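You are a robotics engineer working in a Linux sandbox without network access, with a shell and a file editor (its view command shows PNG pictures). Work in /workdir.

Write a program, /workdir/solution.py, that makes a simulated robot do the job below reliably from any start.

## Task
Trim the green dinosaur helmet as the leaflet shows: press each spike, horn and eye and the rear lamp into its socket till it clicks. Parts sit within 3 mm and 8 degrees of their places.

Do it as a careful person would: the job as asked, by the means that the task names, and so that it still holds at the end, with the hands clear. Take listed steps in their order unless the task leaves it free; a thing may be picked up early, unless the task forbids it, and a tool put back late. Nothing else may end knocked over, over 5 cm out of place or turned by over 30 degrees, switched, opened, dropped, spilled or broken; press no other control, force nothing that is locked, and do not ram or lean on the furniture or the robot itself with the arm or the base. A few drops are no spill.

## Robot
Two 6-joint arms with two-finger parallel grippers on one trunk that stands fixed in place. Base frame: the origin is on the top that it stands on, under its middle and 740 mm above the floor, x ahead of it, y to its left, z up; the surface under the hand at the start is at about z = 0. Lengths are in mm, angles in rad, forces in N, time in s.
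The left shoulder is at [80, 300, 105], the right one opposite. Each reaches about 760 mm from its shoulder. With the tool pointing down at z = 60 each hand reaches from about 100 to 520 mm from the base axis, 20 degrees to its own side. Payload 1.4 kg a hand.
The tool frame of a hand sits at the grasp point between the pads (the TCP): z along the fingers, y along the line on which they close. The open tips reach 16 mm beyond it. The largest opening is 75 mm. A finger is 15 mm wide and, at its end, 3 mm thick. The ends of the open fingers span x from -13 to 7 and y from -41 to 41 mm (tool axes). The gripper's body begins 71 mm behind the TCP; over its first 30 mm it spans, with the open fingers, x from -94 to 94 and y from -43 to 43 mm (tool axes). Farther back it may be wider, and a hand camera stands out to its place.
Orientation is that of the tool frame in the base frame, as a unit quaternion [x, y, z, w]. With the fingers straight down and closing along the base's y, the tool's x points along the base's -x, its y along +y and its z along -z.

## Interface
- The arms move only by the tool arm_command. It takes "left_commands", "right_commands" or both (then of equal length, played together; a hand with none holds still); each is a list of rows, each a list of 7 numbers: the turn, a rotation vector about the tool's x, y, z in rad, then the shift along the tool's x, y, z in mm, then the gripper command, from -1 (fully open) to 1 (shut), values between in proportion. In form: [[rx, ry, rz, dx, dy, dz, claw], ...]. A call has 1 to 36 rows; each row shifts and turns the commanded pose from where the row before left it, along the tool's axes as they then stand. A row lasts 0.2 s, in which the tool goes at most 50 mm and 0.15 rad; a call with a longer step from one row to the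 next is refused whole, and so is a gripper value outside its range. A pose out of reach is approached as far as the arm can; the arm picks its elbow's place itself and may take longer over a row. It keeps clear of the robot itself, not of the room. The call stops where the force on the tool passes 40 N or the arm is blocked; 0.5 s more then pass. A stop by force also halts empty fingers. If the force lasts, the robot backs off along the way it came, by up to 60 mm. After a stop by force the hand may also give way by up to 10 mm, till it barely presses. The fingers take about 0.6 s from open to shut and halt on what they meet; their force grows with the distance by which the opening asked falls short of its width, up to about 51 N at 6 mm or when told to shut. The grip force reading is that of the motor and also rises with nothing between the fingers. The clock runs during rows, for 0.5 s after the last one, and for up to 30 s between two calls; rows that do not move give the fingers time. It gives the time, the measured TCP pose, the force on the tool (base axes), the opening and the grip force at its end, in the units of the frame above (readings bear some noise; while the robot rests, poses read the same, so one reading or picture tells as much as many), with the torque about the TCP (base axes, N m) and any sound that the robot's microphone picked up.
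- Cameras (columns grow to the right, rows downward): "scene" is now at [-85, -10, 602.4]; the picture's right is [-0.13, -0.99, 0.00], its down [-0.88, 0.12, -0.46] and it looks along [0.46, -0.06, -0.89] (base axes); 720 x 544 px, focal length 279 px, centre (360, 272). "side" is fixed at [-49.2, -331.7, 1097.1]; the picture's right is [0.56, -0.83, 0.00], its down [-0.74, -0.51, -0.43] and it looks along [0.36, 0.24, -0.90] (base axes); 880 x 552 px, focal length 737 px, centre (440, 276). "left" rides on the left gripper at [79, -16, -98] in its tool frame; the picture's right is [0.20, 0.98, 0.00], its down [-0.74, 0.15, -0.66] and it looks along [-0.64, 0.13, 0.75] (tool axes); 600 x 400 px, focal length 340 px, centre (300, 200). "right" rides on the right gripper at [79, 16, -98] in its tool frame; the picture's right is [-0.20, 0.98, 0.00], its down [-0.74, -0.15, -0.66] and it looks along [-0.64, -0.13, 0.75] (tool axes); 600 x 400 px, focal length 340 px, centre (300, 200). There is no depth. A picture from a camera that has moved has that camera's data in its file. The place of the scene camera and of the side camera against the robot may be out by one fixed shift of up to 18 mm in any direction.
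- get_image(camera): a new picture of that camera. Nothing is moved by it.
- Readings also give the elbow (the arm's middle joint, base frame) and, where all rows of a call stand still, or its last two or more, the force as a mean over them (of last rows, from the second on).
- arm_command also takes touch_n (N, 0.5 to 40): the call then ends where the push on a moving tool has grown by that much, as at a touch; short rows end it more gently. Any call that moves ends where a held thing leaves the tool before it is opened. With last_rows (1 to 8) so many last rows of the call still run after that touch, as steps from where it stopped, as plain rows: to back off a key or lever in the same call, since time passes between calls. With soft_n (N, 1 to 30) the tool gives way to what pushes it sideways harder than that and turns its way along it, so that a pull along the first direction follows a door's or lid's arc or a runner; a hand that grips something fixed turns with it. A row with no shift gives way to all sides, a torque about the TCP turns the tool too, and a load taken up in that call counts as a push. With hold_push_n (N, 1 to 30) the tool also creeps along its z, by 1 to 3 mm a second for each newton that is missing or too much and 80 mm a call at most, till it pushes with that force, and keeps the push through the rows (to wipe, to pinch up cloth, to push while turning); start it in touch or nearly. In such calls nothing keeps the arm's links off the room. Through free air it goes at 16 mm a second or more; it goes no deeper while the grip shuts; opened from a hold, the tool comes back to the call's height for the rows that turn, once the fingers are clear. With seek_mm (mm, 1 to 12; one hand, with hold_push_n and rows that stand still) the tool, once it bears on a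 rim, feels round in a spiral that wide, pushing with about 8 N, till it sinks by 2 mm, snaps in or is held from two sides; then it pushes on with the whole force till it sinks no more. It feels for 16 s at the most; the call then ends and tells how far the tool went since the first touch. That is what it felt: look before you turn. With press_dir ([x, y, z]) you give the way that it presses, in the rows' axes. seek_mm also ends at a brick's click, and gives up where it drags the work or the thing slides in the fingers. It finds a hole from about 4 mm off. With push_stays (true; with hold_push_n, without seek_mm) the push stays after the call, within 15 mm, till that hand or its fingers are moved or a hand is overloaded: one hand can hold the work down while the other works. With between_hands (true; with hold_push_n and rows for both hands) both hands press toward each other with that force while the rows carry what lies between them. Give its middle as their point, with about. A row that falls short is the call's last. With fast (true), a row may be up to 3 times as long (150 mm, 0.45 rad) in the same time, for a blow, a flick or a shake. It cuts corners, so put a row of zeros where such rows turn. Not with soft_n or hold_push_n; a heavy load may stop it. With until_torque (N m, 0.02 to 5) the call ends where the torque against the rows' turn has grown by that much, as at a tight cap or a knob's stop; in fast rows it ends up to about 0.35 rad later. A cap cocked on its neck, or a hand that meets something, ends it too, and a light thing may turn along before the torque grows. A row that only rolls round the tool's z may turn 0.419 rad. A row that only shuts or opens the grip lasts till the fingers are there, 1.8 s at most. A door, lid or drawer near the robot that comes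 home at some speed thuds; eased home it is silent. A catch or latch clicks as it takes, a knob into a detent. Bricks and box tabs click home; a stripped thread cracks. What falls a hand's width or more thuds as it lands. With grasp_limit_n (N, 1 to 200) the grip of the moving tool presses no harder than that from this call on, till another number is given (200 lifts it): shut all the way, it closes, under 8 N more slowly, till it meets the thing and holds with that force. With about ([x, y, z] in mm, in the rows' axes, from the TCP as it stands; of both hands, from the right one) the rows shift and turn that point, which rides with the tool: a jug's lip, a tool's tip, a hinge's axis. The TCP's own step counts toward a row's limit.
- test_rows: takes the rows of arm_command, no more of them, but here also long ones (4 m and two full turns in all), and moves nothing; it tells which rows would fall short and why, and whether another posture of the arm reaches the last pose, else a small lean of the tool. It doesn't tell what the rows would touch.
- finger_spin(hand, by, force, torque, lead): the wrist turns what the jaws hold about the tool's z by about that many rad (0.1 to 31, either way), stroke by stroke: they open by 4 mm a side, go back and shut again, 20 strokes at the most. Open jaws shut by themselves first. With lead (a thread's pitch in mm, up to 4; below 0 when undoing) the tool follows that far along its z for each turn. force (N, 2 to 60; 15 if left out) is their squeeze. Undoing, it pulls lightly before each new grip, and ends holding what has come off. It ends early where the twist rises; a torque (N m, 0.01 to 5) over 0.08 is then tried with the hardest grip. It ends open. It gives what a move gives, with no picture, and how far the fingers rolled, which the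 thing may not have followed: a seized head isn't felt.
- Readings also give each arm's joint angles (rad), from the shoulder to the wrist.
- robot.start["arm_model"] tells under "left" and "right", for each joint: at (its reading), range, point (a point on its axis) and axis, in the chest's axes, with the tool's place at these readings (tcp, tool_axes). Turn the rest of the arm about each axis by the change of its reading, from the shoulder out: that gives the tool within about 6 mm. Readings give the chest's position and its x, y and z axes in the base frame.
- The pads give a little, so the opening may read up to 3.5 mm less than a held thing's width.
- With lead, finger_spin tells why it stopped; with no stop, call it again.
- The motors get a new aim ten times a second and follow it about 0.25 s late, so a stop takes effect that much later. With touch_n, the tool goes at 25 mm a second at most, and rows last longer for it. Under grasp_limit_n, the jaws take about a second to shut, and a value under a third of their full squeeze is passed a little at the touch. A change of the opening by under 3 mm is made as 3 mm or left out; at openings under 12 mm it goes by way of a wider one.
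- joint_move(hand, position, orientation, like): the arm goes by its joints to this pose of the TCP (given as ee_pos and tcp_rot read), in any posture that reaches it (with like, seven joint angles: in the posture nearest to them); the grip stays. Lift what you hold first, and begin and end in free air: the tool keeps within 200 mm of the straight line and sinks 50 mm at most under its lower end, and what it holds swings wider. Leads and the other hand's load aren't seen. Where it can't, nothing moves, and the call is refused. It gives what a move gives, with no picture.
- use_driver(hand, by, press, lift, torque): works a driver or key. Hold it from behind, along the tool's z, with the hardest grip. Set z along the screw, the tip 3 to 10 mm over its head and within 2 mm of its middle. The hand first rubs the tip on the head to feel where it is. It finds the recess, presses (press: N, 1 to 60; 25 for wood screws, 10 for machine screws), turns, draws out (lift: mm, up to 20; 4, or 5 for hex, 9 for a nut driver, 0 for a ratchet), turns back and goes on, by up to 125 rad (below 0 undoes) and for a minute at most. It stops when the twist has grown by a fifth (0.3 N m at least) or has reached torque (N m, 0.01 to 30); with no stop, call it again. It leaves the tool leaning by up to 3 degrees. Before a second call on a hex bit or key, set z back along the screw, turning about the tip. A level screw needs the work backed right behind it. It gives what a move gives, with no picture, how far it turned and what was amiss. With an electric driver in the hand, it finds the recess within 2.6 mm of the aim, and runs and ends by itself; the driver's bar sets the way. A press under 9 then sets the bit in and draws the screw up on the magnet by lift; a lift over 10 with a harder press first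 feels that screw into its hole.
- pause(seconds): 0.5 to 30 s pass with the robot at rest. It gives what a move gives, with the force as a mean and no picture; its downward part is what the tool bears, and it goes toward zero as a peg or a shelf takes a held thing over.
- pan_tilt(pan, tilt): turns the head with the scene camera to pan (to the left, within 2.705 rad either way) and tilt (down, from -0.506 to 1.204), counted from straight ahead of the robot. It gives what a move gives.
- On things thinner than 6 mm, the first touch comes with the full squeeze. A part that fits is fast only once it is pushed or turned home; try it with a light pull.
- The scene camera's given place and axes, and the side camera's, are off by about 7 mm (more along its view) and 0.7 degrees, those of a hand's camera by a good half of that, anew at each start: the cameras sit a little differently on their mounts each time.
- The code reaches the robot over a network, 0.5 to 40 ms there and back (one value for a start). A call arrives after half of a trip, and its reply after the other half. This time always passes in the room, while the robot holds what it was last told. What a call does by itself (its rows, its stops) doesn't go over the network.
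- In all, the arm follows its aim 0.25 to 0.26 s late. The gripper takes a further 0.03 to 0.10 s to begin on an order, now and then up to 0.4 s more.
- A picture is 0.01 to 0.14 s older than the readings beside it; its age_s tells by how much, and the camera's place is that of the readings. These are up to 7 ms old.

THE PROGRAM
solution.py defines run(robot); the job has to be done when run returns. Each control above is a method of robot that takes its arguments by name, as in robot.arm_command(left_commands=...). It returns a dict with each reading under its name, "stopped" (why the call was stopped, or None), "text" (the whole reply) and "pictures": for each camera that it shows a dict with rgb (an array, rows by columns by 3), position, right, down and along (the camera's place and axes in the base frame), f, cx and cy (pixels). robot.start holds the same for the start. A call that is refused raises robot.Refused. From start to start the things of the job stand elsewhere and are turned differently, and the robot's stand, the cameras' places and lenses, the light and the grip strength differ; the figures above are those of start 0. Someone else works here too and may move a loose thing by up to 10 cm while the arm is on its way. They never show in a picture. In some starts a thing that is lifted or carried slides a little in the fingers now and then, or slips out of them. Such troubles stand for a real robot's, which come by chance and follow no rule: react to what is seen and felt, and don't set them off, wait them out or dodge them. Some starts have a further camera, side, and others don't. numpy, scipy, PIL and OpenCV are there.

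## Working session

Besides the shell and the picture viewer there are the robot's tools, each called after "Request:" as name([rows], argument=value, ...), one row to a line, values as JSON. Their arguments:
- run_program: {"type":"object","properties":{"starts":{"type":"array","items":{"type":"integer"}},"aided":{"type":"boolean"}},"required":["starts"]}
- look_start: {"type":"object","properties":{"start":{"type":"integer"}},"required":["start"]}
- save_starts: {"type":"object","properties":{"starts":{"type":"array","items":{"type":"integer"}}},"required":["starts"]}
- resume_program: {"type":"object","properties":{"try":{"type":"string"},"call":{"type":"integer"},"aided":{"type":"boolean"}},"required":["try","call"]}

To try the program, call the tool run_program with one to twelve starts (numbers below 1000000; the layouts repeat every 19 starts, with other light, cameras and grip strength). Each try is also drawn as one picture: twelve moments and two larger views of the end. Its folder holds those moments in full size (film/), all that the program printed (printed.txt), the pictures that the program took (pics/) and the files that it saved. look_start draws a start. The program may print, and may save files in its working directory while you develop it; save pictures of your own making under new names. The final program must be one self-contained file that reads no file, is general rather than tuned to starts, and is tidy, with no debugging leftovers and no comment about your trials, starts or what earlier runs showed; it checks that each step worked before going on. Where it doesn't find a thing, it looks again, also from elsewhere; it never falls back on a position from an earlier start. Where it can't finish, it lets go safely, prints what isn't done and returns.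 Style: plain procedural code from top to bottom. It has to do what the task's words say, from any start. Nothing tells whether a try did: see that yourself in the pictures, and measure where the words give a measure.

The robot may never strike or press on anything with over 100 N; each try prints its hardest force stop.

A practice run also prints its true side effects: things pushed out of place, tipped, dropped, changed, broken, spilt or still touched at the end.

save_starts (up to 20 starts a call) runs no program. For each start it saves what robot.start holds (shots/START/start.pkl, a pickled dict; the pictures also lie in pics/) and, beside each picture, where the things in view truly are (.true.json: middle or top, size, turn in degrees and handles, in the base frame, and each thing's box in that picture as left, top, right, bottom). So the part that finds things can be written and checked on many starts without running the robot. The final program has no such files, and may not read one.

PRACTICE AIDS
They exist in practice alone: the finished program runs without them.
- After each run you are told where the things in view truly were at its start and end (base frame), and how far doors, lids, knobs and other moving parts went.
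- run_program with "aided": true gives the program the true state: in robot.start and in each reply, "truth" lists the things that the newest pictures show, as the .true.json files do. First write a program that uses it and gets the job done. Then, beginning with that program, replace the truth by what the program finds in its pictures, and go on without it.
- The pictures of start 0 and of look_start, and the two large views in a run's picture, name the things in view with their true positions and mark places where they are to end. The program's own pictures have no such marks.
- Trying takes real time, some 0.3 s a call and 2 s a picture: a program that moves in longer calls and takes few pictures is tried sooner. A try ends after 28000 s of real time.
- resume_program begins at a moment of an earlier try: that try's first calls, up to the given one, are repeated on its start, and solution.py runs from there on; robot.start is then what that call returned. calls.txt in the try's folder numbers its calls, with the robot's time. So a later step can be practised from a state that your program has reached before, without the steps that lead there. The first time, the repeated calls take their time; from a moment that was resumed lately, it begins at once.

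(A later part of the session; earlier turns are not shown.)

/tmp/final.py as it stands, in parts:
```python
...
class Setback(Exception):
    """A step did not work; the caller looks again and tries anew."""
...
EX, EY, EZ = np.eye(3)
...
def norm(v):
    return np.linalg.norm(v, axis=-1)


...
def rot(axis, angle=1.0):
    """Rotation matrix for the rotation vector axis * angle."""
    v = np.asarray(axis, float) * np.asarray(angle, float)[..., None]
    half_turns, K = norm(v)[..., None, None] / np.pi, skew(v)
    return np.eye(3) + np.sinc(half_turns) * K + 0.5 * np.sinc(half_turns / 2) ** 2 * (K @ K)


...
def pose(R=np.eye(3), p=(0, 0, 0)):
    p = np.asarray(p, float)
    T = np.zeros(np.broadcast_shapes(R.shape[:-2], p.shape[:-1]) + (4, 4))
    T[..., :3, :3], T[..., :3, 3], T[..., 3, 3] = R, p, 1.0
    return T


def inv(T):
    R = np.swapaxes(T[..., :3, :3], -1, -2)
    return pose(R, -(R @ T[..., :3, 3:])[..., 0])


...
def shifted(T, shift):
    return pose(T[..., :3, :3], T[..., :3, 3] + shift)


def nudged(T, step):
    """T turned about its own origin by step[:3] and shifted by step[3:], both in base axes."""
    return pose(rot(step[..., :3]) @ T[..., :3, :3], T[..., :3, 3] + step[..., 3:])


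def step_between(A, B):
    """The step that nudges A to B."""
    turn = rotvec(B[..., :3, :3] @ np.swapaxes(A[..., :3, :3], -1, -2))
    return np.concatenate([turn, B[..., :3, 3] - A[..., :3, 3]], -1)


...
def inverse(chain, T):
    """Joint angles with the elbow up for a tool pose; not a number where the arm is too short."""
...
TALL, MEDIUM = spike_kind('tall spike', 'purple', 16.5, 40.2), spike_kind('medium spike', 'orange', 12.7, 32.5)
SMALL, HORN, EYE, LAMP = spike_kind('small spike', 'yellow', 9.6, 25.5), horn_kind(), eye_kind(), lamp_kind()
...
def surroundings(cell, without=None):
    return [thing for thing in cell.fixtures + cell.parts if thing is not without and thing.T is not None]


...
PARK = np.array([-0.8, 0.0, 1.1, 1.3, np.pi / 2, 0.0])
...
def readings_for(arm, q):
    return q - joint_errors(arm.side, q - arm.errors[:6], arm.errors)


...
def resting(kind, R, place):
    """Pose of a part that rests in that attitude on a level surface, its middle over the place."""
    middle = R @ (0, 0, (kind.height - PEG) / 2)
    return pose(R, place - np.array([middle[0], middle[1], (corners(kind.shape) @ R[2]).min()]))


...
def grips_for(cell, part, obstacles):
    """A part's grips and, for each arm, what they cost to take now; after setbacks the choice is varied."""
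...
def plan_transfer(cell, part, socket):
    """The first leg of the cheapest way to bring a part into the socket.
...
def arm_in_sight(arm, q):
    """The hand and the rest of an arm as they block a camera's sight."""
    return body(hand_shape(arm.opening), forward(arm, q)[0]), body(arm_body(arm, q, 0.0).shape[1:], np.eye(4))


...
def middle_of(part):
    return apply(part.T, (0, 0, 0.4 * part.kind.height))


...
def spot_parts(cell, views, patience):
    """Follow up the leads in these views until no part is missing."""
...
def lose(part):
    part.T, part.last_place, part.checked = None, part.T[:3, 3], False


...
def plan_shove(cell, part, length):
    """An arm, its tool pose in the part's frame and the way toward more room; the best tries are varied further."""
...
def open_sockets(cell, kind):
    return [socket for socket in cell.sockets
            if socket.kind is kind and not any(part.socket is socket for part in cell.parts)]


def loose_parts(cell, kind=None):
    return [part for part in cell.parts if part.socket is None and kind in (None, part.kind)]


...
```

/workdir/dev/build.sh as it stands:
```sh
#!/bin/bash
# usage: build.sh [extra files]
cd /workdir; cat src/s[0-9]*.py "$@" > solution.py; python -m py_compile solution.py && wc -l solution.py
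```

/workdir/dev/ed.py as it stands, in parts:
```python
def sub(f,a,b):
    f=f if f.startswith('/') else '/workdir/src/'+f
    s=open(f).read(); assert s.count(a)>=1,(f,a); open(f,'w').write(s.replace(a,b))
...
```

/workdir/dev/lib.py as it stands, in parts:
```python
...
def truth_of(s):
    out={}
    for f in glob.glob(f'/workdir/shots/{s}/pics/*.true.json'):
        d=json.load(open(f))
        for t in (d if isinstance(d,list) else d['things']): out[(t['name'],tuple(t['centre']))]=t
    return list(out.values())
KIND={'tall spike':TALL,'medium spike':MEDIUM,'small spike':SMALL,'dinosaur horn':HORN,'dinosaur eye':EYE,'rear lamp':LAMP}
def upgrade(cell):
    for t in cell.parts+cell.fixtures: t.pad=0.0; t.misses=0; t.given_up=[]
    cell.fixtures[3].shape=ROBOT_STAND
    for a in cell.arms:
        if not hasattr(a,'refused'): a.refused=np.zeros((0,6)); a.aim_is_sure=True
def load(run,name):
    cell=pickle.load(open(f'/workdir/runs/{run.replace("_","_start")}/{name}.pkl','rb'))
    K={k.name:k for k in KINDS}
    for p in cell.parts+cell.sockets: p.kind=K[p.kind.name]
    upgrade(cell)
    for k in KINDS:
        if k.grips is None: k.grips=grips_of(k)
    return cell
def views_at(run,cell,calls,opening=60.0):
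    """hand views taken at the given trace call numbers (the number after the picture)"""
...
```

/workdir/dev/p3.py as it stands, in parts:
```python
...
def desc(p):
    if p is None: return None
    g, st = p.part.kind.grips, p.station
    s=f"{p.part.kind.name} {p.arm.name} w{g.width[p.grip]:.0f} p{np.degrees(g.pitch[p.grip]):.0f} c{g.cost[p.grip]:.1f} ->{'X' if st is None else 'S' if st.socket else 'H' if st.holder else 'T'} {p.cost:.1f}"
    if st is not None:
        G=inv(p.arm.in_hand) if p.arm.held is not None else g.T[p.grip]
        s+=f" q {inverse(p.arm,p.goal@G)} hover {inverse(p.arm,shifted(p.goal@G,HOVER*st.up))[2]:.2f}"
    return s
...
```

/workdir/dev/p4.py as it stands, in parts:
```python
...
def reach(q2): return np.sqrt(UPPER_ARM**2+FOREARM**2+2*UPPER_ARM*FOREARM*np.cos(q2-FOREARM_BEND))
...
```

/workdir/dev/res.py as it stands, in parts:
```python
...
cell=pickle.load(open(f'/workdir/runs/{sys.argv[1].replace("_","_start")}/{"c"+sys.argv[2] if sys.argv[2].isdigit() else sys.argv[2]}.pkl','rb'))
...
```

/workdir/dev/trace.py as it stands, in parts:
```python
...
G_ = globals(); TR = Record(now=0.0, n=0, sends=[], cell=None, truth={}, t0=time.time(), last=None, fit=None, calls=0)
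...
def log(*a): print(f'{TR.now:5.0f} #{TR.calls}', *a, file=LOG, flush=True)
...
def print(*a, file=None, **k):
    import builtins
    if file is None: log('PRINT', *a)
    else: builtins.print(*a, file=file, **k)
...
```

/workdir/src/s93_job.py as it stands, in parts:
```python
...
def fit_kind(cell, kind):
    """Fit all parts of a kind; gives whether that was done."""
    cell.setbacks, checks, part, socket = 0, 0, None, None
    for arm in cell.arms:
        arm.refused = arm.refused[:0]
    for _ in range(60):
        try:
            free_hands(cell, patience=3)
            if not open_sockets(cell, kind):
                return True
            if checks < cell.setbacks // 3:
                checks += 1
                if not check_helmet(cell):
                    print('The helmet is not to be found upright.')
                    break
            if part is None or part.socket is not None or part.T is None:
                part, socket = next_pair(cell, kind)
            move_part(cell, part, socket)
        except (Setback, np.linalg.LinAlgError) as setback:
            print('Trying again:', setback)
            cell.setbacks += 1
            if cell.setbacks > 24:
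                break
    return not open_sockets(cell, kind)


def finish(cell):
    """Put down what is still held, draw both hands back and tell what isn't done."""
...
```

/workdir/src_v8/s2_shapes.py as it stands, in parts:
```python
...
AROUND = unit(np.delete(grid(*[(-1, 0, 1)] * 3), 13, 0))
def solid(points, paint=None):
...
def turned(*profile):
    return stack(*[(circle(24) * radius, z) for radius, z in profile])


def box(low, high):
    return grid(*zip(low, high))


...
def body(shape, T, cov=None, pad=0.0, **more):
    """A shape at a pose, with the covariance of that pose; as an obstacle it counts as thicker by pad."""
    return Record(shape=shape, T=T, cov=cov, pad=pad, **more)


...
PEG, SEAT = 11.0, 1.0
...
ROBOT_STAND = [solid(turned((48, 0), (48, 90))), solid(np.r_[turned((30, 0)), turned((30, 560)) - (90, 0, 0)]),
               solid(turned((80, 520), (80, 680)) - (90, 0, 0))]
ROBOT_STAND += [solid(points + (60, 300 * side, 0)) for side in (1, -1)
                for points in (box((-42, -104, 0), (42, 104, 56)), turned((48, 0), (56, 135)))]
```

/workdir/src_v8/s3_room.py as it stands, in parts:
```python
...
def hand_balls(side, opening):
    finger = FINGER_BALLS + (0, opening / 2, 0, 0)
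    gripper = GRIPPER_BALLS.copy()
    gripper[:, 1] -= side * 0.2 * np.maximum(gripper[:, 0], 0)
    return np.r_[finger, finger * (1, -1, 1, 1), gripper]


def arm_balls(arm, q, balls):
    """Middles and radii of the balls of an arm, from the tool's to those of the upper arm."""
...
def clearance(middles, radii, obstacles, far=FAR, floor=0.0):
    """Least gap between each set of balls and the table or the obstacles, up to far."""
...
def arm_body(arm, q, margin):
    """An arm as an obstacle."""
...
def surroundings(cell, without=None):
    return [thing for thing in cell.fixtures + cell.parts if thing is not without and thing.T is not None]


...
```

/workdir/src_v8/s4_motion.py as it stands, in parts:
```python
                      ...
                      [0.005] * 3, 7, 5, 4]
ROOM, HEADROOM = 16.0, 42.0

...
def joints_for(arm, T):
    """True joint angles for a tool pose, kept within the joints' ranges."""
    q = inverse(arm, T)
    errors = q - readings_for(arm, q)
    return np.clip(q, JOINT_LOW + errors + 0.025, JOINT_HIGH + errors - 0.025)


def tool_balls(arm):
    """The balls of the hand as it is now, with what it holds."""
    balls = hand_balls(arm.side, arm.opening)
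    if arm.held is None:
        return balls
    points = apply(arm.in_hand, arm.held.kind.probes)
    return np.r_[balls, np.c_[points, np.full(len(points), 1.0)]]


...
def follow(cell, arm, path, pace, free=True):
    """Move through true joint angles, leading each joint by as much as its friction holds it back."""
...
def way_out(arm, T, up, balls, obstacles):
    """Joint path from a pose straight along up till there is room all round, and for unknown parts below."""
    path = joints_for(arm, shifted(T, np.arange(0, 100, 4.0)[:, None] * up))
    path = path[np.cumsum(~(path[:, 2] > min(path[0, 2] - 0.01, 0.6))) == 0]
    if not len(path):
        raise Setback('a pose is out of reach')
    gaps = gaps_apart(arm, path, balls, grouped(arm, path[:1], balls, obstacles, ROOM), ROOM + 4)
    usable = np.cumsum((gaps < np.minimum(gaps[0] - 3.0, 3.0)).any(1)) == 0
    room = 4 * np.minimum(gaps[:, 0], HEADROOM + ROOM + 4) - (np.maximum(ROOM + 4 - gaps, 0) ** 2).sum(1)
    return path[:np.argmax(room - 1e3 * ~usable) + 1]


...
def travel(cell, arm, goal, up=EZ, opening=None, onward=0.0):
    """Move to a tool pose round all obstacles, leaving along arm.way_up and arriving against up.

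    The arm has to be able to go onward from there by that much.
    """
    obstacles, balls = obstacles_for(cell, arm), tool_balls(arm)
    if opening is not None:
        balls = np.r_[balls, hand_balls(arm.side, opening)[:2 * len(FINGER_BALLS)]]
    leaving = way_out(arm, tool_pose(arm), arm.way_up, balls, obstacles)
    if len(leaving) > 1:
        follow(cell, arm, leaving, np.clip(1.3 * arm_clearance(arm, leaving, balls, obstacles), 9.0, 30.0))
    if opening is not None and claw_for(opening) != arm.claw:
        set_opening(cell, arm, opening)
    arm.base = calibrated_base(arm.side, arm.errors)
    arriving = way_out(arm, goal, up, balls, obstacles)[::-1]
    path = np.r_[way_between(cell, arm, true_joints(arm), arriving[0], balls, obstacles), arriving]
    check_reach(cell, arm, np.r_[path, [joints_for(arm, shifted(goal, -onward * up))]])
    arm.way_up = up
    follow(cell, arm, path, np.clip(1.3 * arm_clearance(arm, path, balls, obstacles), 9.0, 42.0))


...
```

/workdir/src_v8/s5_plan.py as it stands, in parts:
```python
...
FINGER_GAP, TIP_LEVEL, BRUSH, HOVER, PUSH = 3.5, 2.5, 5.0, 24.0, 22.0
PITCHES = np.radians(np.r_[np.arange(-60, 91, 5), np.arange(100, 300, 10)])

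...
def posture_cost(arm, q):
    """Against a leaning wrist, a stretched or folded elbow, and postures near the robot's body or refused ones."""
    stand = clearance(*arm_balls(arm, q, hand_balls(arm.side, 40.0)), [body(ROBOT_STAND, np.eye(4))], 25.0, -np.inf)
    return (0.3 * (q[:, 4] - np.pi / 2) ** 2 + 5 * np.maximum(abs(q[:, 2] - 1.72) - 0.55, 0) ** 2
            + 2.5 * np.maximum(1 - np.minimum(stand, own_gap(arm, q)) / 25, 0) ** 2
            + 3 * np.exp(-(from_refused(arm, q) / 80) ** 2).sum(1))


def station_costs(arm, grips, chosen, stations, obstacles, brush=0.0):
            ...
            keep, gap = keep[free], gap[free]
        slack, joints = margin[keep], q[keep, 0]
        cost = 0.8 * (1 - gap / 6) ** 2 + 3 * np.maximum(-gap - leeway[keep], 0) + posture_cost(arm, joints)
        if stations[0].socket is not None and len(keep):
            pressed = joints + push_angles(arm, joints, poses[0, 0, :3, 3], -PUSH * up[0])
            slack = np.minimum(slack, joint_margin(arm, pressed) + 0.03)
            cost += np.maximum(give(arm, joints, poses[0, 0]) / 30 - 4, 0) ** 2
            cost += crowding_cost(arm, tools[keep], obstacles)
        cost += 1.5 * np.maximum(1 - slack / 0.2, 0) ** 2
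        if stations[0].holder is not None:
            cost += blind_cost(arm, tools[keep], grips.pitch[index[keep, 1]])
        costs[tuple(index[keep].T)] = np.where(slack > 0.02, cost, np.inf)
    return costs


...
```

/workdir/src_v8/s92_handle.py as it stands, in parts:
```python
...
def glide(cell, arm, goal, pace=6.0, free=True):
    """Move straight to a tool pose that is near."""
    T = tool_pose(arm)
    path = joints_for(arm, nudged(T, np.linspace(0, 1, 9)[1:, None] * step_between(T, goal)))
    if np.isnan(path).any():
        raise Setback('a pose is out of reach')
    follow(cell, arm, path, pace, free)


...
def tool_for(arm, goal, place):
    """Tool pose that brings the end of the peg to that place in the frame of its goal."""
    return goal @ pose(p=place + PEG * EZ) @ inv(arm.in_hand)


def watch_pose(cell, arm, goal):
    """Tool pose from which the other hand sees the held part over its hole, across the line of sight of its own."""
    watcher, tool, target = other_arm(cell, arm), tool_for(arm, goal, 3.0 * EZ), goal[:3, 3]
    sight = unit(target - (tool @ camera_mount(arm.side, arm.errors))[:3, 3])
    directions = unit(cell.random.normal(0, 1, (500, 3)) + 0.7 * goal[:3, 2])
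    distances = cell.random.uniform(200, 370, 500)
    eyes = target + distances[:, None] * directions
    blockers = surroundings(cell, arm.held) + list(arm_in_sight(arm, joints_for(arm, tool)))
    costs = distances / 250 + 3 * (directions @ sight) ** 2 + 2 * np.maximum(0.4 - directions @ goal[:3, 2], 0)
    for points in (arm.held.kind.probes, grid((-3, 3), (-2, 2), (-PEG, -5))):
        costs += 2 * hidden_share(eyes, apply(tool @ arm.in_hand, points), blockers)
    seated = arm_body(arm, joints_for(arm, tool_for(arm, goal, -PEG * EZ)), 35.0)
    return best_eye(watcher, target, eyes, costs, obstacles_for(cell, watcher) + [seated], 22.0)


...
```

```bash
cd /workdir/dev; ls; cat > e11.py <<'E'
from ed import *
# the zone over the arms' plates is kept clear, but hides nothing
sub('s2_shapes.py','''ROBOT_STAND += [solid(points + (60, 300 * side, 0)) for side in (1, -1)
                for points in (box((-42, -104, 0), (42, 104, 56)), turned((48, 0), (56, 135)))]
''','''ROBOT_STAND += [solid(turned((48, 0), (56, 135)) + (60, 300 * side, 0)) for side in (1, -1)]
# The plates under the arms are flat and hide nothing, but the robot keeps its hands out of the space over them.
OVER_PLATES = [solid(box((-42, -104, 0), (42, 104, 56)) + (60, 300 * side, 0)) for side in (1, -1)]
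''')
sub('s3_room.py','''    return [thing for thing in cell.fixtures + cell.parts if thing is not without and thing.T is not None]
''','''    things = cell.fixtures + cell.parts + [body(OVER_PLATES, np.eye(4))]
    return [thing for thing in things if thing is not without and thing.T is not None]
''')
sub('s5_plan.py','''    stand = clearance(*arm_balls(arm, q, hand_balls(arm.side, 40.0)), [body(ROBOT_STAND, np.eye(4))], 25.0, -np.inf)
''','''    robot = body(ROBOT_STAND + OVER_PLATES, np.eye(4))
    stand = clearance(*arm_balls(arm, q, hand_balls(arm.side, 40.0)), [robot], 25.0, -np.inf)
''')
# reach
sub('s5_plan.py','np.r_[np.arange(-60, 91, 5), np.arange(100, 300, 10)]','np.r_[np.arange(-60, 86, 5), 87.5, np.arange(90, 300, 10)]')
sub('s5_plan.py','''        cost += 1.5 * np.maximum(1 - slack / 0.2, 0) ** 2
''','''        cost += 1.5 * np.maximum(1 - slack / 0.2, 0) ** 2 + 6 * np.maximum(STRETCHED + 0.2 - q[keep, 1, 2], 0)
''')
sub('s4_motion.py','ROOM, HEADROOM = 16.0, 42.0','ROOM, HEADROOM, STRETCHED = 16.0, 42.0, 0.6')
sub('s4_motion.py','min(path[0, 2] - 0.01, 0.6))','min(path[0, 2] - 0.01, STRETCHED))')
sub('s4_motion.py','''def tool_balls(arm):''','''def reachable(arm, T):
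    """As joints_for, for poses that the arm has to reach."""
    q = joints_for(arm, T)
    if np.isnan(q).any():
        raise Setback('a pose is out of reach')
    return q


def tool_balls(arm):''')
sub('s4_motion.py','[joints_for(arm, shifted(goal, -onward * up))]','[reachable(arm, shifted(goal, -onward * up))]')
sub('s92_handle.py','''    path = joints_for(arm, nudged(T, np.linspace(0, 1, 9)[1:, None] * step_between(T, goal)))
    if np.isnan(path).any():
        raise Setback('a pose is out of reach')
    follow(cell, arm, path, pace, free)
''','''    follow(cell, arm, reachable(arm, nudged(T, np.linspace(0, 1, 9)[1:, None] * step_between(T, goal))), pace, free)
''')
sub('s92_handle.py','''    """Tool pose that brings the end of the peg to that place in the frame of its goal."""
    return goal @ pose(p=place + PEG * EZ) @ inv(arm.in_hand)
''','''    """Tool pose that brings the end of the peg to that place in the frame of its goal.

    Where the arm would be stretched, the part leans by a few degrees.
    """
    leans = (np.linspace(0, 0.06, 5)[:, None, None] * AROUND).reshape(-1, 3)
    tools = goal @ pose(rot(leans), place) @ pose(p=PEG * EZ) @ inv(arm.in_hand)
    elbows = np.nan_to_num(inverse(arm, tools)[:, 2])
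    return tools[np.argmax(np.minimum(elbows, STRETCHED) - norm(leans))]
''')
sub('s92_handle.py','arm_in_sight(arm, joints_for(arm, tool))','arm_in_sight(arm, reachable(arm, tool))')
sub('s92_handle.py','arm_body(arm, joints_for(arm, tool_for(','arm_body(arm, reachable(arm, tool_for(')
sub('s93_job.py','except (Setback, np.linalg.LinAlgError) as setback:','except (Setback, ValueError) as setback:')
E
python e11.py; sed -i 's/cell.fixtures\[3\].shape=ROBOT_STAND/cell.fixtures[3].shape=ROBOT_STAND/' lib.py; OMP_NUM_THREADS=1 python p3.py 031_56:c981 031_56:c994 030_45:c1116 031_48:c1084; grep -l "pickle.load" *.py | xargs grep -l "def run" 
```

```text
ana.py
ba1.py
ba2.pkl
ba2.py
ba3.pkl
ba3.py
build.sh
c1.py
c2.py
c3.pkl
c3.py
c4.py
c5.py
clr.py
col.py
col2.py
d1.py
d2.py
d3.py
d4.py
e1.py
e10.py
e11.py
e12.py
e13.py
e14.py
e15.py
ed.py
exp.py
exp1.py
exp2.py
exp3.py
exp4.py
exp5.py
exp6.py
exp7.py
exp8.py
exp9.py
f1.py
f2.py
f3.py
f4.py
f5.py
fing.py
g1.py
g2.py
g3.py
geo1.py
h1.py
h2.py
h3.py
h4.py
h5.py
k1.py
k10.py
k11.py
k12.py
k13.py
k14.py
k2.py
k3.py
k4.py
k5.py
k6.py
k7.py
k8.py
k9.py
kin.py
l1.py
l2.py
l3.py
lib.py
m1.py
ov.py
p1.py
p2.py
p3.py
p4.py
pics.py
plan1.py
plan2.py
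plan3.py
plan4.py
probe.py
probe9.py
q1.py
r1.py
replay.py
res.py
s1.py
s2.py
self1.py
self2.py
self3.py
self4.py
shapefit.py
sm.py
sn.py
spy.py
t1.py
t2.py
t3.py
tr.sh
trace.py
undef.py
unw.py
vis.py
w1.py
why.py
xmove.py
xutil.py
031_56 c981 lamp left w22 p85 c1.1 ->S 7.5 q [ 0.65  1.16  0.9  -0.39  0.58  0.8 ] hover 0.66
   left w22 p85 k1 tot 7.5 st 3.8 post 0.7 give 161 q [ 0.65  1.16  0.9  -0.39  0.58  0.8 ] hover 0.66
031_56 c994 lamp left w22 p75 c0.4 ->S 6.1 q [ 0.65  1.17  0.87 -0.36  0.58  0.79] hover 0.61
   left w22 p75 k1 tot 6.1 st 4.2 post 0.8 give 161 q [ 0.65  1.17  0.87 -0.36  0.58  0.79] hover 0.61
   left w22 p85 k1 tot 7.4 st 3.7 post 0.7 give 161 q [ 0.65  1.16  0.9  -0.39  0.58  0.8 ] hover 0.66
030_45 c1116 lamp left w22 p70 c0.9 ->S 6.3 q [ 0.65  1.16  0.84 -0.29  0.51  0.77] hover 0.56
   left w22 p85 k1 tot 6.1 st 2.6 post 0.4 give 160 q [ 0.66  1.1   1.03 -0.53  0.59  0.87] hover 0.85
   left w22 p70 k1 tot 6.3 st 3.6 post 0.9 give 150 q [ 0.65  1.16  0.84 -0.29  0.51  0.77] hover 0.56
   left w22 p80 k1 tot 6.8 st 3.3 post 0.8 give 150 q [ 0.65  1.14  0.86 -0.29  0.52  0.77] hover 0.59
031_48 c1084 lamp left w22 p75 c0.4 ->S 5.8 q [ 0.65  1.15  0.9  -0.37  0.58  0.79] hover 0.66
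   left w22 p75 k1 tot 5.8 st 3.8 post 0.7 give 160 q [ 0.65  1.15  0.9  -0.37  0.58  0.79] hover 0.66
   left w22 p85 k1 tot 6.9 st 3.2 post 0.5 give 161 q [ 0.65  1.13  0.95 -0.41  0.58  0.8 ] hover 0.73
c4.py
```

```bash
cd /workdir/dev; cat res.py; OMP_NUM_THREADS=1 python p4.py 031_56:c981 2>&1 | grep "8[5-9]\.0\|p8\|90.0" | cut -c1-150
```

```text
# usage: res.py 011_0 384 experiment.py  -> solution.py with the cell snapshot embedded; the experiment defines go(cell)
from lib import *
import base64,zlib,subprocess
cell=pickle.load(open(f'/workdir/runs/{sys.argv[1].replace("_","_start")}/{"c"+sys.argv[2] if sys.argv[2].isdigit() else sys.argv[2]}.pkl','rb'))
upgrade(cell)
for p in cell.parts: p.kind=p.kind.name;p.shape=None
for s in cell.sockets: s.kind=s.kind.name
cell.helmet.shape=cell.leaflet.shape=cell.jig.shape=cell.fixtures[3].shape=None
for t in cell.trays: t.shape=t.shape[1:]
blob=base64.b64encode(zlib.compress(pickle.dumps(cell),9)).decode()
open('/tmp/res_tail.py','w').write(f'''
def _run(robot):
    import base64, zlib
    cell = pickle.loads(zlib.decompress(base64.b64decode({blob!r})))
    K = {{k.name: k for k in KINDS}}
    for p in cell.parts: p.kind = K[p.kind]; p.shape = p.kind.shape
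    for s in cell.sockets: s.kind = K[s.kind]
    for k in KINDS: k.grips = grips_of(k)
    cell.helmet.shape, cell.leaflet.shape, cell.jig.shape, cell.fixtures[3].shape = HELMET, LEAFLET, JIG, ROBOT_STAND
    for t in cell.trays: t.shape = TRAY + t.shape
    cell.robot = robot; TR.cell = cell; TR.calls = {int(sys.argv[2]) if sys.argv[2].isdigit() else 0}
    for arm in cell.arms:
        for k, v in vars(new_arm(arm.name, {{arm.name + '_joint angles': np.ones(7), arm.name + '_tcp_rot': [0, 0, 0, 1], arm.name + '_ee_pos': [0, 0, 0], arm.name + '_grip_width': 0}})).items():
            if not hasattr(arm, k): setattr(arm, k, v)
    go(cell)
''')
print(subprocess.run(['/workdir/dev/build.sh','dev/trace.py','/tmp/res_tail.py',sys.argv[3]],capture_output=True,text=True))
   left w22 p85 k1 gc 0.99 tip 0.4 st 4.1 give 161 q [ 0.66  1.16  0.88 -0.38  0.58  0.8 ] spare 9.8 [-0.  -6.8  7.6]
   left w22 p85 k1 gc 1.14 tip 0.6 st 3.8 give 161 q [ 0.65  1.16  0.9  -0.39  0.58  0.8 ] spare 11.1 [-0.   -9.29  7.82]
   left w22 p85 k1 gc 1.57 tip 0.8 st 3.5 give 161 q [ 0.65  1.15  0.91 -0.39  0.57  0.8 ] spare 12.4 [ -0.   -11.78   8.04]
   left w22 p85 k1 gc 2.01 tip 1.1 st 3.2 give 161 q [ 0.65  1.14  0.93 -0.4   0.57  0.8 ] spare 13.7 [ -0.   -14.27   8.26]
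   left w22 p88 k1 gc 1.57 tip 0.5 st 3.0 give 166 q [ 0.65  1.13  0.99 -0.51  0.61  0.84] spare 19.9 [ -0.   -11.9    7.52]
   left w22 p88 k1 gc 2.01 tip 0.6 st 2.9 give 165 q [ 0.65  1.12  1.01 -0.51  0.61  0.84] spare 21.2 [ -0.   -14.4    7.63]
   85.0 [-0.   -2.21  2.68] gc 1.55 spare 10.5 {2: -3.1, 13: 0.2}
   85.0 [-0.  -4.7  2.9] gc 1.03 spare 11.8 {2: -3.5, 13: 0.6}
   85.0 [-0.  -6.8  7.6] gc 0.99 spare 9.8 {2: 1.3, 13: 2.8}
   85.0 [-0.   -7.19  3.12] gc 0.26 spare 13.1 {2: -2.9, 13: 1.5}
   85.0 [-0.   -9.29  7.82] gc 1.14 spare 11.1 {2: 1.9, 13: 2.9}
   85.0 [-0.   -9.68  3.34] gc 0.52 spare 14.4 {2: -2.4, 13: 1.6}
   85.0 [ -0.   -11.78   8.04] gc 1.57 spare 12.4 {2: 2.5, 13: 2.9}
   85.0 [ -0.   -12.17   3.56] gc 1.03 spare 15.7 {2: -1.8, 13: 2.2}
   85.0 [ -0.   -14.27   8.26] gc 2.01 spare 13.7 {2: 3.0, 13: 4.1}
   85.0 [ -0.   -14.66   3.77] gc 1.55 spare 17.0 {2: -1.3, 13: 2.7}
   88.0 [-0.   -2.11  2.59] gc 1.55 spare 17.5 {2: -2.8, 13: 0.1}
   88.0 [-0.  -4.6  2.7] gc 1.03 spare 18.9 {2: -3.1, 13: 0.4}
   88.0 [-0.   -7.1   2.81] gc 0.26 spare 20.3 {2: -2.7, 13: 1.5}
   88.0 [-0.   -9.6   2.92] gc 0.52 spare 21.7 {2: -2.2, 13: 1.5}
   88.0 [ -0.   -11.9    7.52] gc 1.57 spare 19.9 {2: 2.6, 13: 2.8}
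   88.0 [ -0.   -12.1    3.03] gc 1.03 spare 23.1 {2: -1.8, 13: 2.0}
   88.0 [ -0.   -14.4    7.63] gc 2.01 spare 21.2 {2: 3.0, 13: 4.0}
   88.0 [ -0.   -14.6    3.13] gc 1.55 spare 24.4 {2: -1.3, 13: 2.7}
   90.0 [-0.  -2.   2.5] gc 1.55 spare 23.9 {2: -5.0, 13: 0.1}
   90.0 [-0.  -4.5  2.5] gc 1.03 spare 25.4 {2: -2.7, 13: 0.2}
   90.0 [-0.  -7.   2.5] gc 0.52 spare 26.9 {2: -2.4, 13: 1.4}
   90.0 [-0.  -9.5  2.5] gc 0.52 spare 28.4 {2: -2.0, 13: 1.4}
   90.0 [ -0.  -12.    2.5] gc 1.03 spare 29.9 {2: -1.7, 13: 1.8}
   90.0 [ -0.  -14.5   2.5] gc 1.55 spare 31.3 {2: -1.3, 13: 2.6}
```

```bash
cd /workdir/dev; cat > x56.py <<'E'
def go(cell):
    arm = cell.arms[0]; g = LAMP.grips
    d = step_between(g.T, inv(arm.in_hand))
    arm.grip = int(np.argmin(norm(d[:, :3]) * 200 + norm(d[:, 3:]) + 100 * (g.width > 25) + 100 * g.grade))
    old = G_['tool_for']
    def tf(arm, goal, place):
        T = old(arm, goal, place); log('   lean', np.degrees(norm(step_between(goal, T @ arm.in_hand)[:3])).round(1), f'{inverse(arm, T)[2]:.2f}', place); return T
    G_['tool_for'] = tf
    fit_kind(cell, LAMP); finish(cell)
E
OMP_NUM_THREADS=1 python res.py 031_56 994 dev/x56.py
```

```text
CompletedProcess(args=['/workdir/dev/build.sh', 'dev/trace.py', '/tmp/res_tail.py', 'dev/x56.py'], returncode=0, stdout='2524 solution.py\n', stderr='')
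```

Request:
resume_program(try="031_start56", call=994)

```text
start 56: the program ran to its end; ended at 1556 s after 29 calls; force stops 0; side effects: none; picture: runs/033_start56/film.png
truly, at the start (base frame, mm): small spike middle [139.0, 110.0, 6.0], turned 84.0 degrees; medium spike middle [467.0, -388.0, 6.0], turned -95.0 degrees; tall spike middle [408.0, -20.0, 33.0], turned -90.0 degrees; tall spike middle [333.0, -560.0, 33.0], turned -90.0 degrees; medium spike middle [256.0, 59.0, 6.0], turned 32.0 degrees; small spike middle [245.0, -611.0, 6.0], turned -170.0 degrees; dinosaur horn middle [482.0, 202.0, 25.0], turned 7.0 degrees; dinosaur horn middle [207.0, -274.0, 25.0], turned 91.0 degrees; dinosaur eye middle [491.0, 61.0, 16.0], turned 3.0 degrees; dinosaur eye middle [376.0, -355.0, 16.0], turned -106.0 degrees; rear lamp middle [170.0, 46.0, 15.0], turned 41.0 degrees; dinosaur helmet middle [370.0, -220.0, 78.0], turned -90.0 degrees; leaflet middle [618.0, -536.0, 133.0], turned -89.0 degrees
truly, at the end (base frame, mm): small spike middle [282.0, -219.0, 116.0], turned -91.0 degrees; medium spike middle [410.0, -221.0, 147.0], turned -92.0 degrees; tall spike middle [376.0, -221.0, 157.0], turned -92.0 degrees; tall spike middle [340.0, -220.0, 154.0], turned -91.0 degrees; medium spike middle [308.0, -219.0, 138.0], turned -91.0 degrees; small spike middle [440.0, -222.0, 130.0], turned -91.0 degrees; dinosaur horn middle [331.0, -165.0, 133.0], turned 124.0 degrees; dinosaur horn middle [329.0, -275.0, 133.0], turned -168.0 degrees; dinosaur eye middle [282.0, -174.0, 93.0], turned -134.0 degrees; dinosaur eye middle [281.0, -263.0, 93.0], turned 6.0 degrees; rear lamp middle [466.0, -222.0, 103.0], turned 88.0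 degrees; leaflet middle [618.0, -536.0, 133.0], turned -89.0 degrees; dinosaur helmet middle [370.0, -220.0, 78.0], turned -91.0 degrees
real 1200 sim 1556 clicked 11
```

```bash
cd /workdir; cut -c1-170 runs/033_start56/trace.txt; cat runs/033_start56/printed.txt
```

```text
    0 #994 DELIVER lamp left w22 p85 c1.0 ->S 7.5 [ 458.5 -223.2  100.6]
 1527 #998  anchor green 0.54/279 hand [-1.1  0.0  1.5][-4.7  5.9  1.0] thing  
 1527 #998  held 0.65/89 w20.7 change [-0.1 -0.4  0.2][-0.5  0.2  1.4] vs plan [ 0.0 -0.7  0.3][-0.2 -0.0  1.1] ov1
 1527 #998    lean 1.7 0.60 [0.0 0.0 3.0]
 1527 #998    lean 0.0 0.68 [ -0.0  -0.0 -11.0]
 1527 #998   watch 2.6
 1532 #1002  anchor green 0.56/293 hand [-0.2 -0.0  0.1][-0.1 -0.2  0.1] thing  
 1532 #1002  held 0.66/86 w20.7 change [-0.0 -0.1  0.1][ 0.0 -0.0 -0.1] vs plan [ 0.0 -0.8  0.4][-0.2 -0.1  0.9] ov2
 1532 #1003  anchor green 0.66/568 hand [-0.0  0.4  0.4][-1.2 -1.1  0.9] thing  
 1532 #1003  second 0.73/32 [ 0.6 -0.3 -0.7][-1.0  1.5 -0.5] ov3
 1532 #1003    lean 2.6 0.60 [0.0 0.0 7.0]
 1534 #1005  anchor green 0.54/322 hand [ 0.1 -0.0 -0.2][ 0.0 -0.9  0.5] thing  
 1534 #1005  held 0.64/88 w20.7 change [ 0.0 -0.9 -0.4][ 0.1 -0.0 -0.3] vs plan [ 0.0 -0.8  0.3][-0.0 -0.1  0.7] ov4
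 1534 #1006  anchor green 0.67/574 hand [-0.0 -0.1  0.1][ 0.0 -0.3  0.1] thing  
 1534 #1006  second 0.73/32 [ 1.0 -0.6 -1.1][-0.7  1.3 -0.4] ov5
 1534 #1006    lean 1.7 0.61 [0.0 0.0 4.0]
 1536 #1008   settle 2 0.9
 1536 #1008    lean 0.0 0.61 [ 0.0  0.0 -3.5]
 1539 #1010   push F 2.7 side 1.5 depth -11.1 side 1.8 turn 1.8 w20.7 
 1539 #1011  anchor green 0.46/370 hand [ 0.1 -0.0  0.7][ 4.6 -1.2  1.2] thing  
 1539 #1011  held 0.65/50 w20.7 change [-0.2 -5.2 -0.4][ 0.4 -0.0 -0.9] vs plan [-0.4 -4.5  0.5][ 0.4 -0.1 -0.2] ov6
 1539 #1012  anchor green 0.66/566 hand [ 0.1 -0.0  0.4][ 1.5  0.5 -0.2] thing  
 1539 #1012  second 0.55/23 [ 0.9 -0.1 -1.1][-1.6  0.7 -0.9] ov7
 1539 #1012   TAP from [0.0 0.0 4.0] read [  1.9   0.4 -13.3] seen [  0.2   0.7 -10.8] W
 1540 #1013   push F 8.4 side 1.3 depth -4.0 side 2.6 turn 0.7 w20.7 
 1540 #1014  anchor green 0.43/352 hand [0.4 0.0 1.7][8.5 0.7 1.9] thing  
 1540 #1014  held 0.64/50 w20.7 change [-0.1 -1.4 -0.0][ 0.0  0.0 -0.0] vs plan [-0.4 -4.5  0.5][ 0.4 -0.1 -0.3] ov8
 1540 #1015  anchor green 0.68/561 hand [ 0.0 -0.1  0.3][ 2.1  0.7 -0.1] thing  
 1540 #1015  second 0.54/21 [ 0.8 -0.1 -1.1][-1.2  0.2 -0.7] ov9
 1540 #1015   more from [ 0.1 -0.2  3.7] read [  4.1   1.3 -17.7] seen [  0.1   0.6 -11.1] W
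 1543 #1016 HEARD ['heard: snap']
 1543 #1016 STOP stopped in row 3 (left hand): the arm was blocked; the commanded pose is now the measured one
 1543 #1016 SETBACK the left arm was stopped: stopped in row 3 (left hand): the arm was blocked; the commanded pose is now the measured one
 1543 #1016 PRINT While pressing: the left arm was stopped: stopped in row 3 (left hand): the arm was blocked; the commanded pose is now the measured one
 1543 #1016   push F 0.4 side 1.7 depth 0.0 side 1.8 turn 1.2 w20.7 CLICK
 1543 #1016   OPEN tip 0.3 clicked
 1544 #1018 SETBACK a pose is out of reach
 1544 #1018 PRINT Trying again: a pose is out of reach
 1556 #1023 PRINT All parts have clicked into their sockets.
real 1200 sim 1556 clicked 11
```

```bash
cd /workdir/dev; cat > p5.py <<'E'
from p3 import *
cell=load('031_58','c184')
part=[p for p in loose_parts(cell,MEDIUM) if p.T[1,3]<0][0]; T0=part.T
print(desc(plan_transfer(cell,part,open_sockets(cell,MEDIUM)[0])))
lose(part)
vs=views_at('031_58',cell,[189,200,212,252])
spot_parts(cell,vs,4)
print(None if part.T is None else (middle_of(part),part.T[:3,2]))
for a in cell.arms: a.q=readings_for(a,PARK)
T=part.T
for d in ((0,0),(0,-8),(0,-16),(0,-24),(30,0),(45,0),(60,0),(45,-12)):
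    part.T=shifted(T,np.r_[d,0]); t=time.time()
    p=plan_transfer(cell,part,open_sockets(cell,MEDIUM)[0]); out=desc(p)
    if p is None:
        try: arm,b,way=plan_shove(cell,part,45.); out=('shove',arm.name,way,(part.T@b)[:3,2])
        except Setback as e: out=e
    print(middle_of(part),out,round(time.time()-t,1))
E
OMP_NUM_THREADS=1 python p5.py; cat ../src/s[0-9]*.py > /tmp/final.py; python undef.py /tmp/final.py | grep -v "shadows\|{None}"; awk 'length>120' /tmp/final.py
```

```text
medium spike right w29 p240 c4.3 ->T 29.2 q [ 0.28 -0.16  2.61  0.83  1.06  1.3 ] hover 2.54
(array([  45.1 , -383.17,    6.43]), array([-0.8 ,  0.6 ,  0.01]))
[  45.1  -383.17    6.43] no way to grip or to push the medium spike 1.5
[  45.1  -391.17    6.43] no way to grip or to push the medium spike 1.5
[  45.1  -399.17    6.43] no way to grip or to push the medium spike 1.4
[  45.1  -407.17    6.43] no way to grip or to push the medium spike 1.4
[  75.1  -383.17    6.43] no way to grip or to push the medium spike 1.6
[  90.1  -383.17    6.43] no way to grip or to push the medium spike 1.6
[ 105.1  -383.17    6.43] medium spike right w29 p240 c4.3 ->T 23.2 q [ 0.28 -0.16  2.61  0.83  1.06  1.3 ] hover 2.54 3.9
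[  90.1  -395.17    6.43] medium spike right w27 p240 c2.1 ->T 24.4 q [-1.6   0.57  1.71  1.16  1.13  0.95] hover 1.67 3.9
undefined set()
unused {'run'}
long []
```

```bash
cd /workdir/dev; cat > p6.py <<'E'
from p3 import *
cell=load('031_58','c184')
part=[p for p in loose_parts(cell,MEDIUM) if p.T[1,3]<0][0]
for a in cell.arms: a.q=readings_for(a,PARK)
xs=np.arange(10,171,20)
print('    ',xs)
for y in np.arange(-450,-149,20):
    row=''
    for x in xs:
        s=''
        for yaw in (0.3,1.9,3.6):
            part.T=resting(MEDIUM,rot(EZ,yaw)@MEDIUM.rests[0],np.array([x,y,0.]))
            if norm(np.array([x-60,y+300]))<55 or (abs(x-60)<30 and abs(y+300)<75): s+='#'; continue
            first=grips_for(cell,part,surroundings(cell,part))[2]
            if first.min()<np.inf: s+='g'; continue
            try: plan_shove(cell,part,45.); s+='s'
            except Setback: s+='.'
        row+=' '+s
    print(y,row,flush=True)
E
OMP_NUM_THREADS=1 timeout 550 python p6.py &
cat > p7.py <<'E'
from lib import *
for L in range(19):
    out=[]
    for t in truth_of(L):
        if t['name'] in KIND:
            c=np.array(t['centre'][:2])
            d=min(norm(np.maximum(abs(c-(60,300*s))-(42,104),0)) for s in (1,-1))
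            if d<110: out.append((t['name'],c.round().tolist(),round(d)))
    print(L,out)
E
OMP_NUM_THREADS=1 python p7.py; wait
```

```text
0 [('dinosaur eye', [198.0, -202.0], 96)]
1 [('small spike', [190.0, 186.0], 89)]
2 []
3 [('medium spike', [150.0, -227.0], 48), ('dinosaur horn', [161.0, -473.0], 91)]
4 [('dinosaur horn', [166.0, -306.0], 64)]
5 [('dinosaur eye', [210.0, 182.0], 109)]
6 [('small spike', [171.0, 222.0], 69), ('medium spike', [126.0, 142.0], 59), ('dinosaur horn', [188.0, -383.0], 86), ('dinosaur eye', [74.0, -496.0], 92)]
7 []
8 [('small spike', [143.0, 234.0], 41), ('dinosaur horn', [168.0, -320.0], 66), ('dinosaur eye', [23.0, 106.0], 90)]
9 [('dinosaur horn', [185.0, -202.0], 83)]
10 [('dinosaur eye', [146.0, -279.0], 44), ('rear lamp', [165.0, 193.0], 63)]
11 [('dinosaur horn', [141.0, -286.0], 39)]
12 []
13 [('medium spike', [206.0, 202.0], 104), ('rear lamp', [121.0, 99.0], 99)]
14 []
15 []
16 []
17 []
18 [('small spike', [139.0, 110.0], 94), ('dinosaur horn', [207.0, -274.0], 105)]
     [ 10  30  50  70  90 110 130 150 170]
-450  ggg ggg ggg ggg ggg ggg ggg ggg ggg
-430  ggg ggg ggg ggg ggg ggg ggg ggg ggg
-410  ggg ggg ssg ssg ggg ggg ggg ggg ggg
-390  ggs ... ... ... ... sgg ggg ggg ggg
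-370  s.. ... ### ### ... sgs ggg ggg ggg
-350  ... ... ### ### ... ... sgg ggg ggg
-330  ... ### ### ### ### ... sss ggg ggg
-310  ### ### ### ### ### ### sss ggg ggg
-290  ### ### ### ### ### ### sss ggg ggg
-270  ... ### ### ### ### ... sgs ggg ggg
-250  ... ... ### ### ... .s. sgs ggg ggg
-230  sss ... ### ### ... sgs sgg ggg ggg
-210  ggs ... ... ... ... sgg ggg ggg ggg
-190  ggg ggg gsg gsg gsg ggg ggg ggg ggg
-170  ggg ggg ggg ggg ggg ggg ggg ggg ggg
-150  ggg ggg ggg ggg ggg ggg ggg ggg ggg
```

```bash
cd /workdir; for f in runs/02[4-9]*/trace.txt runs/03[01]*/trace.txt; do [ -f $f ] && grep -H -B2 -A2 "pop" $f | cut -c1-130; done | head -60; cat src/s7_match.py | head -70
```

```text
runs/026_start21/trace.txt- 1035 #710 PRINT Trying again: the hole is not to be seen
runs/026_start21/trace.txt- 1035 #710 SETDOWN
runs/026_start21/trace.txt: 1044 #715 HEARD ['heard: pop']
runs/026_start21/trace.txt- 1044 #715 SETBACK something holds the right arm back
runs/026_start21/trace.txt- 1044 #715 PRINT Trying again: something holds the right arm back
runs/026_start23/trace.txt- 1107 #709 HEARD ['heard: snap']
runs/026_start23/trace.txt- 1107 #709   push F 21.3 side 5.3 depth -2.0 side 1.4 turn 0.4 w17.8 CLICK
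runs/026_start23/trace.txt: 1108 #710 HEARD ['heard: pop']
runs/026_start23/trace.txt- 1135 #723 SETBACK a place is out of sight of both hands
runs/026_start23/trace.txt- 1135 #723 PRINT Trying again: a place is out of sight of both hands
runs/026_start28/trace.txt- 1088 #683 HEARD ['heard: snap']
runs/026_start28/trace.txt- 1088 #683   push F 28.4 side 0.7 depth -3.6 side 1.7 turn 0.4 w17.8 CLICK
runs/026_start28/trace.txt: 1089 #684 HEARD ['heard: pop']
runs/026_start28/trace.txt- 1111 #697  examine horn 0.91 [ 196.7 -199.9   12.7] ov181
runs/026_start28/trace.txt- 1111 #697 inspect horn [ 196.7 -199.9   12.7] tilt 101 moved [-2.3 -0.6  0.0]
runs/026_start29/trace.txt- 1415 #851 HEARD ['heard: snap']
runs/026_start29/trace.txt- 1415 #851   push F 19.2 side 0.9 depth -1.1 side 0.4 turn 0.3 w17.8 CLICK
runs/026_start29/trace.txt: 1416 #852 HEARD ['heard: pop']
runs/026_start29/trace.txt- 1470 #866  examine eye 0.87 [ 145.8 -278.2   11.2] ov261
runs/026_start29/trace.txt- 1470 #866 inspect eye [ 145.8 -278.2   11.2] tilt 1 moved [-2.2 -1.7  0.4]
runs/026_start35/trace.txt- 1281 #794 HEARD ['heard: snap']
runs/026_start35/trace.txt- 1281 #794   push F 21.8 side 4.0 depth -1.3 side 0.5 turn 0.2 w25.2 CLICK
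runs/026_start35/trace.txt: 1282 #795 HEARD ['heard: pop']
runs/026_start35/trace.txt- 1309 #810  examine eye 0.83 [251.3  19.2  20.0] ov208
runs/026_start35/trace.txt- 1309 #810 inspect eye [251.3  19.2  20.0] tilt 178 moved [-2.0  0.7  0.1]
runs/026_start36/trace.txt- 1490 #1037 HEARD ['heard: snap']
runs/026_start36/trace.txt- 1490 #1037   push F 19.3 side 1.7 depth -0.9 side 1.0 turn 0.4 w25.1 CLICK
runs/026_start36/trace.txt: 1492 #1038 HEARD ['heard: pop']
runs/026_start36/trace.txt- 1492 #1039 HEARD ['heard: snap']
runs/026_start36/trace.txt- 1518 #1053  examine eye 0.83 [259.5  60.3  19.9] ov292


# ---------------------------------------------------------------- matching outlines to a picture
# Each paint has a mix of red, green and blue in which it is brighter than what surrounds it, and the step in
# that mix that makes a fair edge. Cream is so near to the table's colour that a step either way counts; so is
# white in the shade of a hand.

PAINTS = {'purple': ((0.3, -1.2, 0.8), 12), 'orange': ((1.0, -0.4, -0.9), 14), 'yellow': ((0.4, 0.6, -1.5), 14),
          'red': ((1.0, -1.2, -0.1), 12), 'white': ((-0.3, 0.0, 1.0), 7), 'black': ((-0.5, -0.4, -0.1), 12),
          'cream': ((0.4, 0.4, 0.2), 4), 'green': ((-0.9, 1.0, -0.1), 7), 'socket': ((0.5, -1.0, 0.5), 8),
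          'vent': ((0.5, -1.0, 0.5), 8), 'blue': ((-1.0, 0.0, 0.8), 7), 'hole': ((0.0, -0.4, -0.6), 7),
          'paper': ((0.2, 0.2, 0.6), 10)}


def paint_drop(view, paint, pixels, normals, reach):
    """How much a paint's mix drops across each pixel, in units of a fair edge."""
    if (paint, reach) not in view.layers:
        mix, fair = PAINTS[paint]
        layer = np.float32(view.rgb) @ np.float32(mix) / fair
        view.layers[paint, reach] = cv2.GaussianBlur(layer, (0, 0), 0.2 + 0.5 * reach)
    layer = view.layers[paint, reach]
    return sample(layer, pixels - reach * normals) - sample(layer, pixels + reach * normals)


def edge_steps(view, paints, pixels, normals, reach):
    """How clear an edge of its paint the picture has at each pixel."""
    steps = np.zeros(pixels.shape[:-1], np.float32)
    for paint in set(paints):
        where = pixels[..., paints == paint, :], normals[paints == paint], reach
        step = paint_drop(view, paint, *where)
        if paint == 'cream' or paint == 'white' and view.shaded:
            step = np.maximum(step, abs(paint_drop(view, 'cream', *where)) * (1.0 if paint == 'cream' else 0.6))
        steps[..., paints == paint] = step
    return steps


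def outline(view, thing, T, spacing):
    """Points of a thing's visible outline, their outward directions in the picture and their paints."""
    eye = apply(inv(T), view.C[:3, 3])
    points, planes, paints = [np.zeros((0, 3))], [np.zeros((0, 3))], []
    for piece in thing.shape:
        if piece.paint is None or piece.facing is not None and unit(eye - piece.points[0]) @ piece.facing < 0.35:
            continue
        edges = piece.edges
        if piece.facing is None:
            edges = edges[(piece.faces @ np.append(eye, 1)).prod(1) < 0]
        a, b = edges[:, 0] - eye, edges[:, 1] - eye
        along = np.r_[0, np.cumsum(norm(unit(a) - unit(b))) * view.f]
        count = int(along[-1] / spacing) + 4 if len(edges) else 0
        evenly = (np.arange(count) + 0.5) / max(count, 1) * along[-1]
        edge, share = np.divmod(np.interp(evenly, along, range(len(along))), 1)
        a, b = a[edge.astype(int)], b[edge.astype(int)]
        found, plane = eye + a + share[:, None] * (b - a), np.cross(a, b)
        plane *= np.sign(plane @ (eye - piece.points.mean(0)))[:, None]
        keep = np.ones(count, bool)
        for other in solids(thing.shape) if piece.facing is None else []:
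            if other is not piece:
                keep &= ~hidden(eye, found, [body([other], np.eye(4))], 0.3, 0.5, beyond=other.paint == piece.paint)
        points.append(found[keep])
        planes.append(plane[keep])
        paints += [piece.paint] * keep.sum()
    points, paints = apply(T, np.vstack(points)), np.array(paints, str)
    normals = unit((np.vstack(planes) @ T[:3, :3].T @ view.C[:3, :3])[:, :2])
    keep = ~covered(view, points, getattr(thing, 'stands_for', thing))
    outlines = [outline(view, part, T @ part.socket.T, spacing) for part in getattr(thing, 'trim', ())]
    return [np.concatenate(all_of) for all_of in zip((points[keep], normals[keep], paints[keep]), *outlines)]


def pixel_slopes(view, T, points):
    """How the points' pixels move with a step of the thing's pose."""
```

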